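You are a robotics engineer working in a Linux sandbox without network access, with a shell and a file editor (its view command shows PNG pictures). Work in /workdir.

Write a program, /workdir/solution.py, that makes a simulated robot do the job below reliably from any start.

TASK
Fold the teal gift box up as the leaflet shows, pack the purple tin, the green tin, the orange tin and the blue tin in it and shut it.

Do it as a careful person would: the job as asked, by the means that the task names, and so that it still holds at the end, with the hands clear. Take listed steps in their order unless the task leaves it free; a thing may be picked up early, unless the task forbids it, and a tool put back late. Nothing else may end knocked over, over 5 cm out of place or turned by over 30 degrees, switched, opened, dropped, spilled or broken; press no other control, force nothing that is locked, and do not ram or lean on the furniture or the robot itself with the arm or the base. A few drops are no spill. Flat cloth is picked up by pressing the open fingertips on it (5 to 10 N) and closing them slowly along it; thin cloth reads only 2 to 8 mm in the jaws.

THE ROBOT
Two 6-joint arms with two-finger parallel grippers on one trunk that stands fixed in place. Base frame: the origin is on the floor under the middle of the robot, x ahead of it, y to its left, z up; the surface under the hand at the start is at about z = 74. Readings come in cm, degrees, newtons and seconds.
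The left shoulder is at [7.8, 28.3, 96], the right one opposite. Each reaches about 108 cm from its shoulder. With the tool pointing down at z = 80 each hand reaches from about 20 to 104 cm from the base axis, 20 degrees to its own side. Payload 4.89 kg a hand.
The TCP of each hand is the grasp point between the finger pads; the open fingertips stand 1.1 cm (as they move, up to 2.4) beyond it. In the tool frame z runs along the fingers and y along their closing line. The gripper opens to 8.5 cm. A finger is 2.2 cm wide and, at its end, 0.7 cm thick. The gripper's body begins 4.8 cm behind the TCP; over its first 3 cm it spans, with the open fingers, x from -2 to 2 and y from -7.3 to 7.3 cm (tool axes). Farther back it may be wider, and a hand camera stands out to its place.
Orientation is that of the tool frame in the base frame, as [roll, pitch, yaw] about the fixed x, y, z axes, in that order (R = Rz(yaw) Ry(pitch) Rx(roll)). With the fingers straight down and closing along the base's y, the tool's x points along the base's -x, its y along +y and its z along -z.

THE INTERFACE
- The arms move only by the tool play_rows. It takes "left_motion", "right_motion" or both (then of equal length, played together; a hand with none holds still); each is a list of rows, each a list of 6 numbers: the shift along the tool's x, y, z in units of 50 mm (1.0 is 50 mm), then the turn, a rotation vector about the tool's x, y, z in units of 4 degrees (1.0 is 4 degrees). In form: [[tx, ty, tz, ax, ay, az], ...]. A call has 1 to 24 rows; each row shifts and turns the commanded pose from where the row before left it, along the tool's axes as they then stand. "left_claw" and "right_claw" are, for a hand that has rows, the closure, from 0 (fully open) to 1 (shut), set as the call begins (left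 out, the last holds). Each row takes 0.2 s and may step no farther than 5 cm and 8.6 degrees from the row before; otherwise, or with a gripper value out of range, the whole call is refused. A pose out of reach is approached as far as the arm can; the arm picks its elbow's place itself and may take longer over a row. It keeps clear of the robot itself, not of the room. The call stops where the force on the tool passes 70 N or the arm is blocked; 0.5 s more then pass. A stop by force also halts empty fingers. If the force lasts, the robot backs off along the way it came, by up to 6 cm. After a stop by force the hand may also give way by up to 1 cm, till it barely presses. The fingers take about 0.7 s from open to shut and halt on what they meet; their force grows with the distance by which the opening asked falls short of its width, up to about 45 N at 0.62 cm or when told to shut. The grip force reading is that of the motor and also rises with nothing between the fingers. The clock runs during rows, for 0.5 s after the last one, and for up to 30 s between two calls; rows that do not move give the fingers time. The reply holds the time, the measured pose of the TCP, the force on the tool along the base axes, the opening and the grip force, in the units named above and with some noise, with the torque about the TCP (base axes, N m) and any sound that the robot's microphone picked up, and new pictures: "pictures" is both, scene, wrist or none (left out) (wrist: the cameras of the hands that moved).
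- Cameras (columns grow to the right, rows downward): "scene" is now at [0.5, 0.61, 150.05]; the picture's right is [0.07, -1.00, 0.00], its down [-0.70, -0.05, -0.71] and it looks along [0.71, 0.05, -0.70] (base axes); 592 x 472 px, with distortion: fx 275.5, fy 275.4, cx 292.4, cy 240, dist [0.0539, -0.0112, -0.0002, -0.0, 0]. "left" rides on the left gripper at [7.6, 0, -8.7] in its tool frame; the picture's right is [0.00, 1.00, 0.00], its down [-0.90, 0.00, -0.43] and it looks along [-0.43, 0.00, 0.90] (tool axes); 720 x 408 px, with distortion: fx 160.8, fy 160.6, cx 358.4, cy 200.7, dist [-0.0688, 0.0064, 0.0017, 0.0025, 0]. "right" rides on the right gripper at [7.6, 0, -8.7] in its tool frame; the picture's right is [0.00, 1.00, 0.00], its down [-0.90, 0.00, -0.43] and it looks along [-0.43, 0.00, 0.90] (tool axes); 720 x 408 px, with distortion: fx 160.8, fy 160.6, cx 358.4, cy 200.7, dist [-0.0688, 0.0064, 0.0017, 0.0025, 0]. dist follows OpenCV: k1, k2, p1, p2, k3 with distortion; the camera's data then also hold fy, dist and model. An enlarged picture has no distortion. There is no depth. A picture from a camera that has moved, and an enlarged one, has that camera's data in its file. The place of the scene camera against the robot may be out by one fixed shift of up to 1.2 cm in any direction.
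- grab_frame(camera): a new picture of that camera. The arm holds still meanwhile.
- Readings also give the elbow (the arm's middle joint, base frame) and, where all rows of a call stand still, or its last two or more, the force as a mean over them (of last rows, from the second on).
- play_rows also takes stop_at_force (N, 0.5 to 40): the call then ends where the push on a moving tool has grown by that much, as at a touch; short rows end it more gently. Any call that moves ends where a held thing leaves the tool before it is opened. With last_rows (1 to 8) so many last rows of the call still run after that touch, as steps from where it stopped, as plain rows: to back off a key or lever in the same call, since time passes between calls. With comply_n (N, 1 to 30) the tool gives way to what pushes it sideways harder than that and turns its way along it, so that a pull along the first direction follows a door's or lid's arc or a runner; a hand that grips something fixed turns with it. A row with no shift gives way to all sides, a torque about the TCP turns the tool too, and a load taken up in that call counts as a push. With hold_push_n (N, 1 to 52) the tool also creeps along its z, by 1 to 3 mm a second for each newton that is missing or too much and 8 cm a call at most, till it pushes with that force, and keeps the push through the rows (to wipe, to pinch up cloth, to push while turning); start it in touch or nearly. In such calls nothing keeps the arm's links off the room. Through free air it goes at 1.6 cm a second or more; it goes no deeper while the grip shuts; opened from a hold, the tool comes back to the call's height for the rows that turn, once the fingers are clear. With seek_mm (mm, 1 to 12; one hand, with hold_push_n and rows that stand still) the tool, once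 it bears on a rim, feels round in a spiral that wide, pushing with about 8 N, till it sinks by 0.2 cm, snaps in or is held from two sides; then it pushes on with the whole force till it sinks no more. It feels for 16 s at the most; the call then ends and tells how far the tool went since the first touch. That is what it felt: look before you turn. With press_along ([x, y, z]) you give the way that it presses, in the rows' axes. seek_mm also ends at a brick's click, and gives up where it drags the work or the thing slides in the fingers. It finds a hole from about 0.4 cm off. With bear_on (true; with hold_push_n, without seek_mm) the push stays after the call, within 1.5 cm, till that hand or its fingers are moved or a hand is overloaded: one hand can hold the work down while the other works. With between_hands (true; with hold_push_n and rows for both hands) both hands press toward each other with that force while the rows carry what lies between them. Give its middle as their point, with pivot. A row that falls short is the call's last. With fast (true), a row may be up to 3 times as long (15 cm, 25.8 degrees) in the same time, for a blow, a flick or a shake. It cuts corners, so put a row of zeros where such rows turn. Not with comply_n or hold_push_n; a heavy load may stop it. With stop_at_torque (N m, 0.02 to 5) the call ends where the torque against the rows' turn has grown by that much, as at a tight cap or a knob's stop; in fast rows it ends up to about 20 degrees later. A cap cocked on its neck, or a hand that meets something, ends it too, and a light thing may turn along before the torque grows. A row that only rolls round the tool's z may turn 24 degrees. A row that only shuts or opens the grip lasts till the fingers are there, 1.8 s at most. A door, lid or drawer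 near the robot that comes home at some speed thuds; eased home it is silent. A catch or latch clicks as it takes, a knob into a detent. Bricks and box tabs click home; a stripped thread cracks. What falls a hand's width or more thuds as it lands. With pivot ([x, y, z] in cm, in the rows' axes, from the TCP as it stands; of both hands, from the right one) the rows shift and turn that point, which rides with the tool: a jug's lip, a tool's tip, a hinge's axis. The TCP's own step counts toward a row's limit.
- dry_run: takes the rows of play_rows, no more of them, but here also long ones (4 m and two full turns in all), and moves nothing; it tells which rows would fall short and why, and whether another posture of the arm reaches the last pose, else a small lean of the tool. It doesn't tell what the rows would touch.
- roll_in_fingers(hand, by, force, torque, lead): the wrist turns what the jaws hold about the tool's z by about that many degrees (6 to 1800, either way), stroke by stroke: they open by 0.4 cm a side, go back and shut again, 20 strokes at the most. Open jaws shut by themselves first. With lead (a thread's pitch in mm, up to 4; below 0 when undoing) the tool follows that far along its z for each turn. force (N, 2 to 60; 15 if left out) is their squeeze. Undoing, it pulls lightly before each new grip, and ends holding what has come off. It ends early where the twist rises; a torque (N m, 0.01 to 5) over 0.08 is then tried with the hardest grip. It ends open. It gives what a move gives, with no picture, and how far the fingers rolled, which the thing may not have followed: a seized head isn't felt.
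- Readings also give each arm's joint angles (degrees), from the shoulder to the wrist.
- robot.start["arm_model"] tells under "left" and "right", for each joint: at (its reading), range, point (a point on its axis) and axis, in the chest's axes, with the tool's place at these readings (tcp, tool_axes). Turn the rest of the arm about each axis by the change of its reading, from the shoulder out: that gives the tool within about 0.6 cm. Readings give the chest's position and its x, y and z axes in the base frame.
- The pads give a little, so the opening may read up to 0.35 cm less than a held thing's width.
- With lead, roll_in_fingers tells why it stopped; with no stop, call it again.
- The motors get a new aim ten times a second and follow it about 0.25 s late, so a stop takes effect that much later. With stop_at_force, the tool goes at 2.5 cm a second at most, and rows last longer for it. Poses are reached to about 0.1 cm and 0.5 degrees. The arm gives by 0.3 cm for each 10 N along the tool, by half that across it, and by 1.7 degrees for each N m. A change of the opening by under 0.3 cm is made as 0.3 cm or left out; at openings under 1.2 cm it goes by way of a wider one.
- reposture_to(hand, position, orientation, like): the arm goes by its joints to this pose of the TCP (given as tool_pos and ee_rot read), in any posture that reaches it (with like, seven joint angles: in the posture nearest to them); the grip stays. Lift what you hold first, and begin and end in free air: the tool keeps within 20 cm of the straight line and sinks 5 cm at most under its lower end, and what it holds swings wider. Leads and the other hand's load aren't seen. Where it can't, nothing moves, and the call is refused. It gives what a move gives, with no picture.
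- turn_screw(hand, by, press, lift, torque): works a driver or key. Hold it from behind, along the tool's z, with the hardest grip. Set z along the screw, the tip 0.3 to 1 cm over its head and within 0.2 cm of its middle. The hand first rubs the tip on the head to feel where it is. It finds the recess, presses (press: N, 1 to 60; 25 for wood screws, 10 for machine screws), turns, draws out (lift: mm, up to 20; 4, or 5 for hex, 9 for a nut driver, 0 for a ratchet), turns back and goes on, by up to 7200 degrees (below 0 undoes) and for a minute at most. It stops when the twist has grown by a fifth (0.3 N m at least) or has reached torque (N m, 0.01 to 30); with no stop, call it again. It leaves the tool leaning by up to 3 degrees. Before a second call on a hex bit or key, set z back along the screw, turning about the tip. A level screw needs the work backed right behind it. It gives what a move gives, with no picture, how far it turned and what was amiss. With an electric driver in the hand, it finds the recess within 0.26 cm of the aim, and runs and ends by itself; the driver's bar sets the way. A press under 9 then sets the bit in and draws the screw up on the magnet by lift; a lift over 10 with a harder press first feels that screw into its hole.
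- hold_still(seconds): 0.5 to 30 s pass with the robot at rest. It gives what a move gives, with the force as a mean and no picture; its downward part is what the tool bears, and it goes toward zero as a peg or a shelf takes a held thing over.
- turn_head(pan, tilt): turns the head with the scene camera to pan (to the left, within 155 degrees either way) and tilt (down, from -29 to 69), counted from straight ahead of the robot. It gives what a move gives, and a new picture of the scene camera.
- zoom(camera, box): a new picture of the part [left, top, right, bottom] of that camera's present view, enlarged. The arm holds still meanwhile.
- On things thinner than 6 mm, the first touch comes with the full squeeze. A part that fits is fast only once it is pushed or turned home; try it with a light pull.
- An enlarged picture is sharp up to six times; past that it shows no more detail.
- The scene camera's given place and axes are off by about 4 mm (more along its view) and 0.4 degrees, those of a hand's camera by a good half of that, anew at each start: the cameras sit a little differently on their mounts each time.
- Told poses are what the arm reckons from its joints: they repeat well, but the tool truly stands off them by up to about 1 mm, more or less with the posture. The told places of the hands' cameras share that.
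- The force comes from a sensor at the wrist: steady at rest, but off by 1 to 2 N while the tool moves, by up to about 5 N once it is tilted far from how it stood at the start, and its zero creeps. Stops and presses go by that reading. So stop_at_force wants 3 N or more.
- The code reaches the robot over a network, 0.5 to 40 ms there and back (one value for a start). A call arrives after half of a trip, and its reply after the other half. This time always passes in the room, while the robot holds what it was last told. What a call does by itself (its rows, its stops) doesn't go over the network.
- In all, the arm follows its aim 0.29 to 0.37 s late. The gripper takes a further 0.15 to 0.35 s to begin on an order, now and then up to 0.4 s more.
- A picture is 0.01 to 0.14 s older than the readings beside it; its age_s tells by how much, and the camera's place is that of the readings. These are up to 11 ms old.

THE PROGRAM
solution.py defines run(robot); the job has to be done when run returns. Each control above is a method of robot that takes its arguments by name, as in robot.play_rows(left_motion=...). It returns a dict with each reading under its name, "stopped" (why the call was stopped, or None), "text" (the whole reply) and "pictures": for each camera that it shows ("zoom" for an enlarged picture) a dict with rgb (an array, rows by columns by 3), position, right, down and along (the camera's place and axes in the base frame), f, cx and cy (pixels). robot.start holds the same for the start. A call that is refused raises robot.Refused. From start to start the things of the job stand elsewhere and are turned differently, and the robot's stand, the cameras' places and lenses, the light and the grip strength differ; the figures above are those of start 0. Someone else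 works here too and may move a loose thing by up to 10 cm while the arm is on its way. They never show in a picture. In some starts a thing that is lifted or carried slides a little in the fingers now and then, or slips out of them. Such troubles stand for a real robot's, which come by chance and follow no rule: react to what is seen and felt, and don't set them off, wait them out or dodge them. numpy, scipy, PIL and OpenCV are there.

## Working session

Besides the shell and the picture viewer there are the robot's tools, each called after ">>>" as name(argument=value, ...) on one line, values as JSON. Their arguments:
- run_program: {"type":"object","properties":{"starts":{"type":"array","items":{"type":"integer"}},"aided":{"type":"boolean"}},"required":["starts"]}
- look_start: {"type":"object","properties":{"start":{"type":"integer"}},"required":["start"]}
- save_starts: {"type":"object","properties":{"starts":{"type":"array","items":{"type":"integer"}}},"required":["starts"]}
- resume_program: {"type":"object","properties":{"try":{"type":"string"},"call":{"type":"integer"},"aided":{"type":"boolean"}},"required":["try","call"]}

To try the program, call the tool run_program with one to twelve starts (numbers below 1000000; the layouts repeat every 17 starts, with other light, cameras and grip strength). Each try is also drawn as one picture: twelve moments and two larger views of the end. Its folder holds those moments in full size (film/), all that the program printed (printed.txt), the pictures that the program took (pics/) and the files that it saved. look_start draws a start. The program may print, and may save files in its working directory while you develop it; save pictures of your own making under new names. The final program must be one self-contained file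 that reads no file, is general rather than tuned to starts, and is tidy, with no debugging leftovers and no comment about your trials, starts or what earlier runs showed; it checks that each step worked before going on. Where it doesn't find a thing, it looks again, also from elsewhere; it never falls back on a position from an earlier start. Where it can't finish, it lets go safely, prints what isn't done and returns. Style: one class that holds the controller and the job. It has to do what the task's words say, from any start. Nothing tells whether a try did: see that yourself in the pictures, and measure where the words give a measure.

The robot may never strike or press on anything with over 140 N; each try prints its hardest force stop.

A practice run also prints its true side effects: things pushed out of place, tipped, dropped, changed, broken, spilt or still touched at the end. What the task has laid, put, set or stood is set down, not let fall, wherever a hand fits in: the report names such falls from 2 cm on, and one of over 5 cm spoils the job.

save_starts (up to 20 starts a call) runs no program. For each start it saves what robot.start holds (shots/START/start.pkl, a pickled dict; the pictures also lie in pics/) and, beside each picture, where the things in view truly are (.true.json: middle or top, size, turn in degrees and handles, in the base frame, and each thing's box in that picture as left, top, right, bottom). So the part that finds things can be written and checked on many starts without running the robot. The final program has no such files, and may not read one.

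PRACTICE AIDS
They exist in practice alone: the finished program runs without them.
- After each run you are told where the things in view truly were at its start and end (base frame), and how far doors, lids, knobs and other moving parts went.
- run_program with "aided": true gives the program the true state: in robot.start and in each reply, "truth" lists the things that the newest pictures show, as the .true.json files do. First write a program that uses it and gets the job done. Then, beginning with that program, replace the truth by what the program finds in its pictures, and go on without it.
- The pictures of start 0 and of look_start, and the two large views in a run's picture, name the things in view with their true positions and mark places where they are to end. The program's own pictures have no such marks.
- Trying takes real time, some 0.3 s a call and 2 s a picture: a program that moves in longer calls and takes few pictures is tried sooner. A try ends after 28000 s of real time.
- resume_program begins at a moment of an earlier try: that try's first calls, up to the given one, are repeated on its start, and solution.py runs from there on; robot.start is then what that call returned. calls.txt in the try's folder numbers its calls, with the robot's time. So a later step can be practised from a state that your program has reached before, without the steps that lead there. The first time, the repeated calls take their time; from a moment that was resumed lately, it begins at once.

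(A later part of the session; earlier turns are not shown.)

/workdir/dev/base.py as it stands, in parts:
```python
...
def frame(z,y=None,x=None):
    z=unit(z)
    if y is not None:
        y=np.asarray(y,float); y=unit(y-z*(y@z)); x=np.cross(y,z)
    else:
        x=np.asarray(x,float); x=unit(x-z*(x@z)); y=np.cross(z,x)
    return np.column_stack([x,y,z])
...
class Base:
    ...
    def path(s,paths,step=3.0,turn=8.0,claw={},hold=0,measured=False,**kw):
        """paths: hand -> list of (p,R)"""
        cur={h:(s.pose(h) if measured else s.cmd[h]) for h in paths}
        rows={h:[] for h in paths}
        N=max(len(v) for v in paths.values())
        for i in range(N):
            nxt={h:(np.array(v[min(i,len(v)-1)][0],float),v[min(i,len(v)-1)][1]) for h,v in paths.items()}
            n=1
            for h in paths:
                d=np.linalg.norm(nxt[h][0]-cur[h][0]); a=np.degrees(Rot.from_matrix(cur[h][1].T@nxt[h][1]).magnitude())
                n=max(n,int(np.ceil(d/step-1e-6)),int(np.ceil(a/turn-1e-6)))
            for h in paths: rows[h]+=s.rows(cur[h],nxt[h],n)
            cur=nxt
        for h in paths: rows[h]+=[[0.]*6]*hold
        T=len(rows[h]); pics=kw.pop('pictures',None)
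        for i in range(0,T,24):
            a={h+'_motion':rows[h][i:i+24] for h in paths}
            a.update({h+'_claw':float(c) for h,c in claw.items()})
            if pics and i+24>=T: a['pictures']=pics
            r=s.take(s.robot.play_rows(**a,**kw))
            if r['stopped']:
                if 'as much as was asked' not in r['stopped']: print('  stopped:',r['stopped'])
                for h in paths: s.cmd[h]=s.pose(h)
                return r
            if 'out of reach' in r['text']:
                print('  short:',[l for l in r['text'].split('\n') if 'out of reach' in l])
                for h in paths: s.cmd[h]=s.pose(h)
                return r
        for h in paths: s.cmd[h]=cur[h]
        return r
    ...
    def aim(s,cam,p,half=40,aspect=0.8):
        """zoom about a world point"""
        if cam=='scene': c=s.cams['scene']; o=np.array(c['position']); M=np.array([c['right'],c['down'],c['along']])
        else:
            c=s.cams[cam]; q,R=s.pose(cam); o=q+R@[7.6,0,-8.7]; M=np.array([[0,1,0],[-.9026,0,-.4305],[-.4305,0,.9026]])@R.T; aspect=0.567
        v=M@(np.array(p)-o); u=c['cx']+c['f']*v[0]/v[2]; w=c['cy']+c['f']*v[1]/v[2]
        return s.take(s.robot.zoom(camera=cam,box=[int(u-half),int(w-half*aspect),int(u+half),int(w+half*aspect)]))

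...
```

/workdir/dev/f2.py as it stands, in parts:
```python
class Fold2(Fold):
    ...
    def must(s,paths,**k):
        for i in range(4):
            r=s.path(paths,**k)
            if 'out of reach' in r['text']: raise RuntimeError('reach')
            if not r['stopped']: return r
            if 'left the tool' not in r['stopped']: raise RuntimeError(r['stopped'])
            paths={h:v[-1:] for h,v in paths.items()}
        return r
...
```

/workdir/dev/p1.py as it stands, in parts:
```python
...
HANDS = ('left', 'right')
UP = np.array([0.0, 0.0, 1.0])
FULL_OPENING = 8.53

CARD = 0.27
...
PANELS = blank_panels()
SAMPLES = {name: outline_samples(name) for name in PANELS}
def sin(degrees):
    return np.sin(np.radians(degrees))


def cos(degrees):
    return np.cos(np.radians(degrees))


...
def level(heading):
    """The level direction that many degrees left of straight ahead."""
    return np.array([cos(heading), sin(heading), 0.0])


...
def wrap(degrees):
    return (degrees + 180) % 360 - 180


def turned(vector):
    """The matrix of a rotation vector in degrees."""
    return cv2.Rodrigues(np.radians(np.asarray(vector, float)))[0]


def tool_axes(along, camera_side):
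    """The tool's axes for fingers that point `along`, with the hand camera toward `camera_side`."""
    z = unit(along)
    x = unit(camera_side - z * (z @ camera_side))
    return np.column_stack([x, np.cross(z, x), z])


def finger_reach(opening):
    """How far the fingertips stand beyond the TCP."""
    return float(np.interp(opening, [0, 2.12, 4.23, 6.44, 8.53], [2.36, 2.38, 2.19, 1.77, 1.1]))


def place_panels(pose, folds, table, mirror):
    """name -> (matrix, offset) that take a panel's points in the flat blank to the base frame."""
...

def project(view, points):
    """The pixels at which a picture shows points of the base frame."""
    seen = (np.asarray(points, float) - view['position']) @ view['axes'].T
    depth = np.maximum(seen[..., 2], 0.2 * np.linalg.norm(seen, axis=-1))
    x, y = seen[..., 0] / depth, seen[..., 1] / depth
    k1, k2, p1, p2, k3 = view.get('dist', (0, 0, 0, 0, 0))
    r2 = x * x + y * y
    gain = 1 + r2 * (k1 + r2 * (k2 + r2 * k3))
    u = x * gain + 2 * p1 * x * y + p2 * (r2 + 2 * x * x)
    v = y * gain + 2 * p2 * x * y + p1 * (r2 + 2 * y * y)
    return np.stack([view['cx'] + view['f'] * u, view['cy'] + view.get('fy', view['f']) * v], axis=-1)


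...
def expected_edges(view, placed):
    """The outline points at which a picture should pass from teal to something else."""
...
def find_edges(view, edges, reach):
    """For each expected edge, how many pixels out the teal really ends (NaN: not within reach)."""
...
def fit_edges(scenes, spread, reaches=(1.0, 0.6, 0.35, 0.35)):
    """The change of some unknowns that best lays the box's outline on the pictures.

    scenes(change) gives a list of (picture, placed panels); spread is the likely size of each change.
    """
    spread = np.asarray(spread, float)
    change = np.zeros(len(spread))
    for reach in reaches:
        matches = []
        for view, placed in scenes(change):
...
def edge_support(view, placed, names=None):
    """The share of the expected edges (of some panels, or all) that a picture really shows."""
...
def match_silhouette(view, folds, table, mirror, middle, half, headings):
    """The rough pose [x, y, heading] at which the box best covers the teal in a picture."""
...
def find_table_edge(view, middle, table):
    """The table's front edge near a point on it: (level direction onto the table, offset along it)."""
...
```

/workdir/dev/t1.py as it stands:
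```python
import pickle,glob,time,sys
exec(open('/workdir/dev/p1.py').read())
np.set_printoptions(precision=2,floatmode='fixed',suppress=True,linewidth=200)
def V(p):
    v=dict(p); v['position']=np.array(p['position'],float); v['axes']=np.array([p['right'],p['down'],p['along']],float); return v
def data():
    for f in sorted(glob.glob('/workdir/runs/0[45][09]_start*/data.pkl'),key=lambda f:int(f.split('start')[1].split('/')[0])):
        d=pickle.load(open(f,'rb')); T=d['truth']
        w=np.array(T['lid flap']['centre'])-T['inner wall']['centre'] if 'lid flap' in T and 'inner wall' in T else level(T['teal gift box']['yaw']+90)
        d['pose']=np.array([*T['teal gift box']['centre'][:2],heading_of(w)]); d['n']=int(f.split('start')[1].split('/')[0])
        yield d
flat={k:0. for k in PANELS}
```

```bash
cd /workdir
cat > dev/p2.py <<'E'


class GiftBoxJob:
    """The controller of both arms and the job itself."""

    def __init__(self, robot):
        self.robot = robot
        self.now = robot.start
        self.aim = {hand: self.tool_pose(hand) for hand in HANDS}
        self.opening = {hand: self.now[f'{hand}_width'] for hand in HANDS}
        self.holding_down = {}
        self.heard = ''
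        self.scene = None
        self.scene_fix = np.zeros(6)
        self.table = 74.0
        self.edge = None
        self.pose = None
        self.mirror = 1
        self.front_hand, self.lid_hand = 'right', 'left'
        self.folds = dict.fromkeys(PANELS, 0.0)
        self.tins = {}
        self.packed = {}

    # ---------------------------------------------------------------- moving

    def tool_pose(self, hand):
        axes = Rotation.from_euler('xyz', self.now[f'{hand}_ee_rot'], degrees=True).as_matrix()
        return np.array(self.now[f'{hand}_tool_pos'], float), axes

    def tip(self, hand):
        """Where the point between the fingertips is, in the base frame."""
        position, axes = self.tool_pose(hand)
        return position + axes[:, 2] * finger_reach(self.opening[hand])

    def force(self, hand):
        """The force on a hand, along the box's axes."""
        return np.array(self.now.get(f'{hand}_mean force', self.now[f'{hand}_ft_force'])) @ self.box_axes()

    def box_axes(self):
        lid_way = level(self.pose[2])
        return np.column_stack([self.mirror * np.cross(lid_way, UP), lid_way, UP])

    def to_base(self, point):
        return np.array([*self.pose[:2], self.table]) + self.box_axes() @ point

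    def to_box(self, point):
        return (point - np.array([*self.pose[:2], self.table])) @ self.box_axes()

    def finger(self, tip, along=-UP, camera=-X):
        """A pose of the fingertips, given in the box frame."""
        axes = self.box_axes()
        return self.to_base(tip), tool_axes(axes @ along, axes @ camera)

    def play(self, **arguments):
        self.now = self.robot.play_rows(**arguments)
        self.heard += ' '.join(re.findall(r'heard:.*', self.now['text']))
        return self.now['stopped']

    def move(self, paths, opening=None, step=4.5, turn=8.0, rest=0, carrying=False, **options):
        """Lead fingertips through poses (hand -> list). False if a touch or a lost load ended it."""
        self.opening.update(dict.fromkeys(paths, opening) if opening is not None else {})
        options.update({f'{hand}_claw': 1 - opening / FULL_OPENING for hand in paths if opening is not None})
        ahead = [{hand: (tip - axes[:, 2] * finger_reach(self.opening[hand]), axes)
                  for hand, (tip, axes) in zip(paths, poses)} for poses in zip(*paths.values())]
        ahead += ahead[-1:] * rest
        for _ in range(30):
            ahead = in_steps(self.aim, ahead, step, turn)
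            batch = ahead[:24]
            rows = {f'{hand}_motion': as_rows([self.aim[hand]] + [poses[hand] for poses in batch]) for hand in paths}
            stopped = self.play(**rows, **options)
            if stopped or 'out of reach' in self.now['text']:
                self.aim.update({hand: self.tool_pose(hand) for hand in (HANDS if stopped else paths)})
                if stopped and 'as much as was asked' in stopped:
                    return False
                if not stopped or 'left the tool' not in stopped:
                    raise RuntimeError(stopped or 'a pose is out of reach')
                if carrying:
                    return False
                for hand, push in self.holding_down.items():
                    self.bear(hand, push)
                row = re.search(r'row (\d+)', stopped)
                ahead = ahead[min(int(row.group(1)), len(batch)) - 1 if row else 0:]
                continue
            self.aim.update(batch[-1])
            ahead = ahead[24:]
            if not ahead:
                return True
        raise RuntimeError('a move is stopped again and again')

    def go(self, hand, *poses, **options):
        return self.move({hand: list(poses)}, **options)

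    def aimed_tip(self, hand):
        position, axes = self.aim[hand]
        return position + axes[:, 2] * finger_reach(self.opening[hand]), axes

    def shift(self, hand, by, **options):
        tip, axes = self.aimed_tip(hand)
        return self.go(hand, (tip + by, axes), **options)

    def over(self, hand, pose, height):
        """The poses that lead up to a height, across, and down to a pose."""
        def raised(tip, axes):
            return np.array([*tip[:2], max(tip[2], self.table + height)]), axes
        return [raised(*self.aimed_tip(hand)), raised(*pose), pose]

    def travel(self, hand, pose, height=8, **options):
        return self.go(hand, *self.over(hand, pose, height), **options)

    def touch_down(self, hand, depth, **options):
        """Lower a hand slowly until it bears on something. False if it doesn't."""
        return not self.shift(hand, -UP * depth, step=0.2, stop_at_force=4, **options)

    def wait(self, seconds):
        self.now = self.robot.hold_still(seconds=seconds)

    def bear(self, hand, push):
        down = self.aim[hand][1].T @ -UP
        self.play(**{f'{hand}_motion': [[0.0] * 6] * 6}, hold_push_n=push, bear_on=True, press_along=down.tolist())

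    def hold_down(self, hand, x, y, push, lean=35):
        """Pin a level panel to the table, with the hand leaning toward its own end of the box."""
        own = Y if hand == self.lid_hand else -Y
        pose = self.finger((x, y, CARD + 1.1 * sin(lean) + 0.15), leaning(own, lean), own)
        self.release(hand)
        self.go(hand, *self.over(hand, pose, 10)[:2], opening=4.5)
        self.go(hand, pose, rest=2)
        free = self.force(hand)
        self.bear(hand, push)
        self.holding_down[hand] = push
        if (self.force(hand) - free)[2] < 0.5 * push:
            raise RuntimeError('the holding hand bears on nothing')

    def release(self, hand):
        if self.holding_down.pop(hand, None):
            self.aim[hand] = self.tool_pose(hand)
            self.shift(hand, UP * 4, rest=1)
            self.aim[hand] = self.tool_pose(hand)

    def stand_by(self, hand, height=10):
        """Take a hand out of the scene camera's view, beyond its own end of the box."""
        self.release(hand)
        self.travel(hand, self.finger((-3, 42 if hand == self.lid_hand else -29, height + 2)), height)

    def park(self, *hands):
        for hand in hands:
            self.release(hand)
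        rests = {hand: (np.array([42, 58 if hand == 'left' else -58, self.table + 28]), tool_axes(-UP, -X))
                 for hand in hands}
        self.move({hand: self.over(hand, pose, 20) for hand, pose in rests.items()})

    # ---------------------------------------------------------------- seeing

    def picture(self, reply, fix=None):
        view = dict(next(iter(reply['pictures'].values())))
        view['position'] = np.array(view['position'], float)
        view['axes'] = np.array([view['right'], view['down'], view['along']], float)
        return view if fix is None else remounted(view, fix)

    def turn_head(self, pan, tilt):
        self.now = self.robot.turn_head(pan=pan, tilt=tilt)
        self.scene = self.picture(self.now)

    def zoom(self, camera, whole, points, fix=None):
        """An enlarged picture of the part of a camera's view `whole` that holds these points."""
        pixels = project(whole if fix is None else remounted(whole, fix), points)
        size = np.array(whole['rgb'].shape[1::-1])
        half = size / 2 * np.clip((np.ptp(pixels, axis=0) / size).max(), 1 / 8, 1)
        middle = np.clip((pixels.min(axis=0) + pixels.max(axis=0)) / 2, half, size - half)
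        box = [int(value) for value in (*(middle - half), *(middle + half))]
        return self.picture(self.robot.zoom(camera=camera, box=box), fix)

    def placed(self, pose=None, folds=None):
        return place_panels(self.pose if pose is None else pose, folds or self.folds, self.table, self.mirror)

    def view_box(self, margin=3):
        corners = np.concatenate([SAMPLES[name][0] @ matrix.T + offset
                                  for name, (matrix, offset) in self.placed().items()])
        points = np.concatenate([corners + margin * way for way in (X, -X, Y, -Y, 2 * UP)])
        return self.zoom('scene', self.scene, points, self.scene_fix)

    def fit_box(self, view, reaches=(1.2, 0.7, 0.4, 0.35)):
        """Fit the box's pose, and the folds that aren't flat, to a picture."""
        bent = [name for name, angle in self.folds.items() if angle]

        def folds(change):
            return {**self.folds, **{name: self.folds[name] + more for name, more in zip(bent, change[3:])}}

        change = fit_edges(lambda c: [(view, self.placed(self.pose + c[:3], folds(c)))],
                           [2, 2, 4] + [1.5] * len(bent), reaches)
        self.pose, self.folds = self.pose + change[:3], folds(change)
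        return edge_support(view, self.placed())

    def gauge(self, view, name, low=0, high=130):
        """Set a fold to the angle at which the model agrees best with a picture."""
        def agreement(angle):
            edges = expected_edges(view, self.placed(folds={**self.folds, name: angle}))
            found = np.isfinite(find_edges(view, edges, 0.2))
            return found.sum() - 0.7 * (~found).sum()

        angles = np.arange(low, high + 1, 3.0)
        scores = np.convolve(np.pad([agreement(angle) for angle in angles], 1, 'edge'), [1, 2, 1], 'valid')
        self.folds[name] = angles[scores.argmax()]

    def look(self, *unsure):
        """Find the box's pose anew, and measure the folds named."""
        pose, folds = self.pose, self.folds
        for margin in (3, 14, 25):
            self.pose, self.folds = pose, dict(folds)
            view = self.view_box(margin)
            if margin > 3:
                self.pose, _ = match_silhouette(view, folds, self.table, self.mirror, pose, margin,
                                                pose[2] + np.arange(-2 * margin, 2 * margin + 1, 2))
                view = self.view_box()
            support = self.fit_box(view)
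            if unsure:
                for name in unsure:
                    self.gauge(view, name)
                support = self.fit_box(view, (0.5, 0.35))
            if support > 0.45:
                return view
        self.pose, self.folds = pose, folds
        raise RuntimeError("the box isn't seen")

    def survey(self):
        """Find the blank and the table's edge, and share out the work between the hands."""
        self.park(*HANDS)
        for pan, tilt in ((0, 45), (35, 45), (-35, 45), (0, 30), (0, 60)):
            self.turn_head(pan, tilt)
            self.pose, score = match_silhouette(self.scene, self.folds, self.table, self.mirror,
                                                level(pan) * 75, 40, np.arange(0, 360, 4))
            if score > 0.65:
                break
        else:
            raise RuntimeError("the blank isn't seen")
        self.fit_box(self.view_box(), (2.0, 1.2, 0.7))
        self.calibrate()
        self.scene = self.picture(self.robot.grab_frame(camera='scene'))
        self.edge = find_table_edge(remounted(self.scene, self.scene_fix), self.pose, self.table)
        if self.edge is None:
            raise RuntimeError("the table's edge isn't seen")
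        if np.cross(level(self.pose[2]), UP) @ self.edge[0] < 0:
            self.mirror, self.front_hand, self.lid_hand = -1, 'left', 'right'

    def calibrate(self):
        """Feel the table's height, and correct the scene camera by a hand camera's views of the blank."""
        hand = 'left' if self.pose[1] > 0 else 'right'
        middle = self.to_base((0, 0, 0))
        self.travel(hand, (middle + UP * 2.5, tool_axes(-UP, -X)), 16, opening=0, rest=1)
        if not self.touch_down(hand, 5):
            raise RuntimeError("the table isn't felt")
        self.table = self.tip(hand)[2] - CARD
        views = []
        for side, along in ((Y, 5), (Y, -9), (-Y, 0)):
            tip = np.array([middle[0] - 3, middle[1] + along, self.table + 13])
            if side[1] < 0:
                self.go(hand, (tip, tool_axes(-UP, -X)))
            self.travel(hand, (tip, tool_axes(-UP, side)), 6, rest=1)
            views.append(self.picture(self.robot.grab_frame(camera=hand)))
        self.go(hand, (tip, tool_axes(-UP, -X)))
        self.park(hand)
        scene = self.view_box()
        self.pose, _ = match_silhouette(scene, self.folds, self.table, self.mirror, self.pose, 12,
                                        self.pose[2] + np.arange(-30, 31, 2))

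        def scenes(change):
            placed = self.placed(self.pose + change[:3])
            return [(remounted(scene, change[3:9]), placed)] + [(remounted(v, change[9:]), placed) for v in views]

        change = fit_edges(scenes, [3, 3, 4] + [0.8] * 3 + [0.4] * 3 + [0.25] * 6, (3, 2, 1, 0.6, 0.35, 0.35))
        if min(edge_support(*pair) for pair in scenes(change)) < 0.35:
            raise RuntimeError("the cameras disagree about the blank")
        self.pose, self.scene_fix = self.pose + change[:3], self.scene_fix + change[3:9]
E
python3 - <<'E'
s=open('/workdir/dev/p1.py').read()
s=s.replace("UP = np.array([0.0, 0.0, 1.0])\n","X, Y, UP = np.eye(3)\n")
s=s.replace('''def finger_reach(opening):''','''def leaning(toward, degrees):
    """The way that the fingers point when the wrist leans from upright toward a level direction."""
    return -UP * cos(degrees) - np.asarray(toward) * sin(degrees)


def in_steps(start, goals, step, turn):
    """Fill in a list of {hand: pose} so that no step is longer, or turns more, than given."""
    filled = []
    for goal in goals:
        spins = {hand: Rotation.from_matrix(axes @ start[hand][1].T).as_rotvec(degrees=True)
                 for hand, (_, axes) in goal.items()}
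        count = max(max(np.linalg.norm(position - start[hand][0]) / step, np.linalg.norm(spins[hand]) / turn)
                    for hand, (position, _) in goal.items())
        count = max(1, int(np.ceil(count - 1e-6)))
        for share in np.arange(1, count + 1) / count:
            filled.append({hand: (start[hand][0] + share * (position - start[hand][0]),
                                  turned(share * spins[hand]) @ start[hand][1])
                           for hand, (position, _) in goal.items()})
        start = goal
    return filled


def as_rows(poses):
    """The rows of play_rows that lead from each pose of the TCP to the next."""
    return [[*(axes.T @ (next_position - position) / 5).tolist(),
             *(Rotation.from_matrix(axes.T @ next_axes).as_rotvec(degrees=True) / 4).tolist()]
            for (position, axes), (next_position, next_axes) in zip(poses, poses[1:])]


def finger_reach(opening):''')
s=s.replace('''def project(view, points):''','''def remounted(view, fix):
    """A picture whose camera is shifted by fix[:3] and turned by fix[3:], along its own axes."""
    return {**view, 'position': view['position'] + fix[:3] @ view['axes'], 'axes': turned(fix[3:]) @ view['axes']}


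def project(view, points):''')
open('/workdir/dev/p1.py','w').write(s)
E
cat > dev/dbg.py <<'E'


import pickle, time, traceback
np.set_printoptions(precision=2, floatmode='fixed', suppress=True, linewidth=250)
SHORT={'near side':'nS','far side':'fS','near front ear':'nFe','far front ear':'fFe','front wall':'FW','wall top':'WT','inner wall':'IW','near back ear':'nBe','far back ear':'fBe','near wing':'nW','far wing':'fW','flap':'fl','back wall':'BW','lid':'lid'}
class Spy:
    def __init__(s,robot):
        s.r=robot; s.truth={}; s.fresh=set(); s.calls=0; s.start=robot.start; s.Refused=robot.Refused; s.take(robot.start)
    def take(s,r):
        s.fresh=set()
        for t in r.get('truth',[]) or []:
            k=t['name'].replace('teal gift box ',''); s.truth[k]=t; s.fresh.add(k)
        return r
    def __getattr__(s,k):
        def call(**a):
            s.calls+=1; r=s.take(getattr(s.r,k)(**a))
            if r.get('stopped') and 'as much as' not in r['stopped']: print('   STOP',s.calls,r['stopped'][:70])
            if 'heard' in r['text']: print('   ',re.findall('heard.*',r['text']))
            if 'out of reach' in r['text']: print('   ',re.findall('.*out of reach.*',r['text']))
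            return r
        return call
class Dbg(GiftBoxJob):
    verbose=(); depth=0
    def __init__(s,robot):
        super().__init__(Spy(robot)); s.looks=[]
    def tf(s):
        T=s.robot.truth; out={}
        for k in SHORT:
            n=k.replace('near','left' if s.mirror>0 else 'right').replace('far','right' if s.mirror>0 else 'left').replace(' wing',' lid wing').replace('flap','lid flap')
            if n in T: out[k]=T[n]['now']
        return out
    def tp(s):
        t=s.robot.truth.get('teal gift box'); return None if t is None else np.array([*t['centre'][:2],t['yaw']+90])
    def ta(s,*names): return ' '.join(f"{SHORT[k]}{v:.0f}" for k,v in s.tf().items() if (k in names if names else abs(v)>1.5))
    def log(s,*a): print(f"[{s.robot.calls} {s.now['clock']:.0f}s]",*a)
    def save(s):
        st={k:v for k,v in s.__dict__.items() if k not in('robot','now','looks','verbose')}
        pickle.dump(st,open(f'state{s.robot.calls}.pkl','wb'))
    def look(s,*u):
        before=(s.pose.copy(),dict(s.folds)); v=super().look(*u); T=s.tf(); tp=s.tp()
        s.looks.append(dict(view=v,before=before,unsure=u,pose=s.pose,folds=dict(s.folds),tf=T,tp=tp,table=s.table,mirror=s.mirror,call=s.robot.calls))
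        s.log('look',s.pose if tp is None else f"{s.pose} err{wrap(s.pose-tp)}",f"s{edge_support(v,s.placed()):.2f}",' '.join(f"{SHORT[k]}{s.folds[k]:.0f}"+(f"/{T[k]:.0f}" if k in T else '') for k in SHORT if abs(s.folds[k])>1.5 or abs(T.get(k,0))>1.5))
        return v
    def move(s,paths,**k):
        r=super().move(paths,**k)
        import sys
        f=sys._getframe(1); names=[]
        while f: names.append(f.f_code.co_name); f=f.f_back
        hit=[n for n in names if n in s.verbose]
        if hit and k.get('rest'):
            for h in paths: s.log('   ',hit[0],h[0],'tip',s.to_box(s.tip(h)),'F',s.force(h),f"w{s.now[h+'_width']:.2f}",s.ta())
        return r
    def step(s,name,*a,**k):
        s.log('>>',name,*a); r=getattr(s,name)(*a,**k); s.save(); return r
    def end(s):
        pickle.dump(s.looks,open('looks.pkl','wb')); s.log('end',s.ta())
def guarded(robot,f,state=None):
    b=Dbg(robot)
    if state: b.__dict__.update(state)
    try: f(b)
    except Exception: traceback.print_exc(limit=-4)
    b.end()
E
echo ok
```

```text
ok
```

```bash
cd /workdir; ls dev runs | head -120
```

```text
dev:
base.py
dbg.py
e1.py
e2.py
e3.py
e4.py
f1.py
f2.py
kin.py
m.py
mk.sh
old
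p1.py
p2.py
r.py
t1.py
t2.py
t3.py
t4.py
t5.py

runs:
002_start0
003_start11
004_start4
005_start3
006_start3
007_start3
008_start3
009_start3
010_start3
011_start3
012_start3
013_start3
014_start3
015_start3
016_start2
017_start3
018_start3
019_start3
020_start3
021_start3
022_start3
023_start3
024_start3
025_start3
026_start3
027_start3
028_start3
029_start3
030_start3
031_start3
032_start3
033_start3
034_start3
035_start3
036_start3
037_start3
038_start3
039_start3
040_start3
041_start3
042_start3
043_start3
044_start3
045_start3
046_start3
047_start3
048_start3
049_start0
049_start1
049_start2
049_start4
049_start5
049_start6
049_start7
049_start8
049_start9
050_start11
050_start12
050_start14
050_start15
050_start16
```

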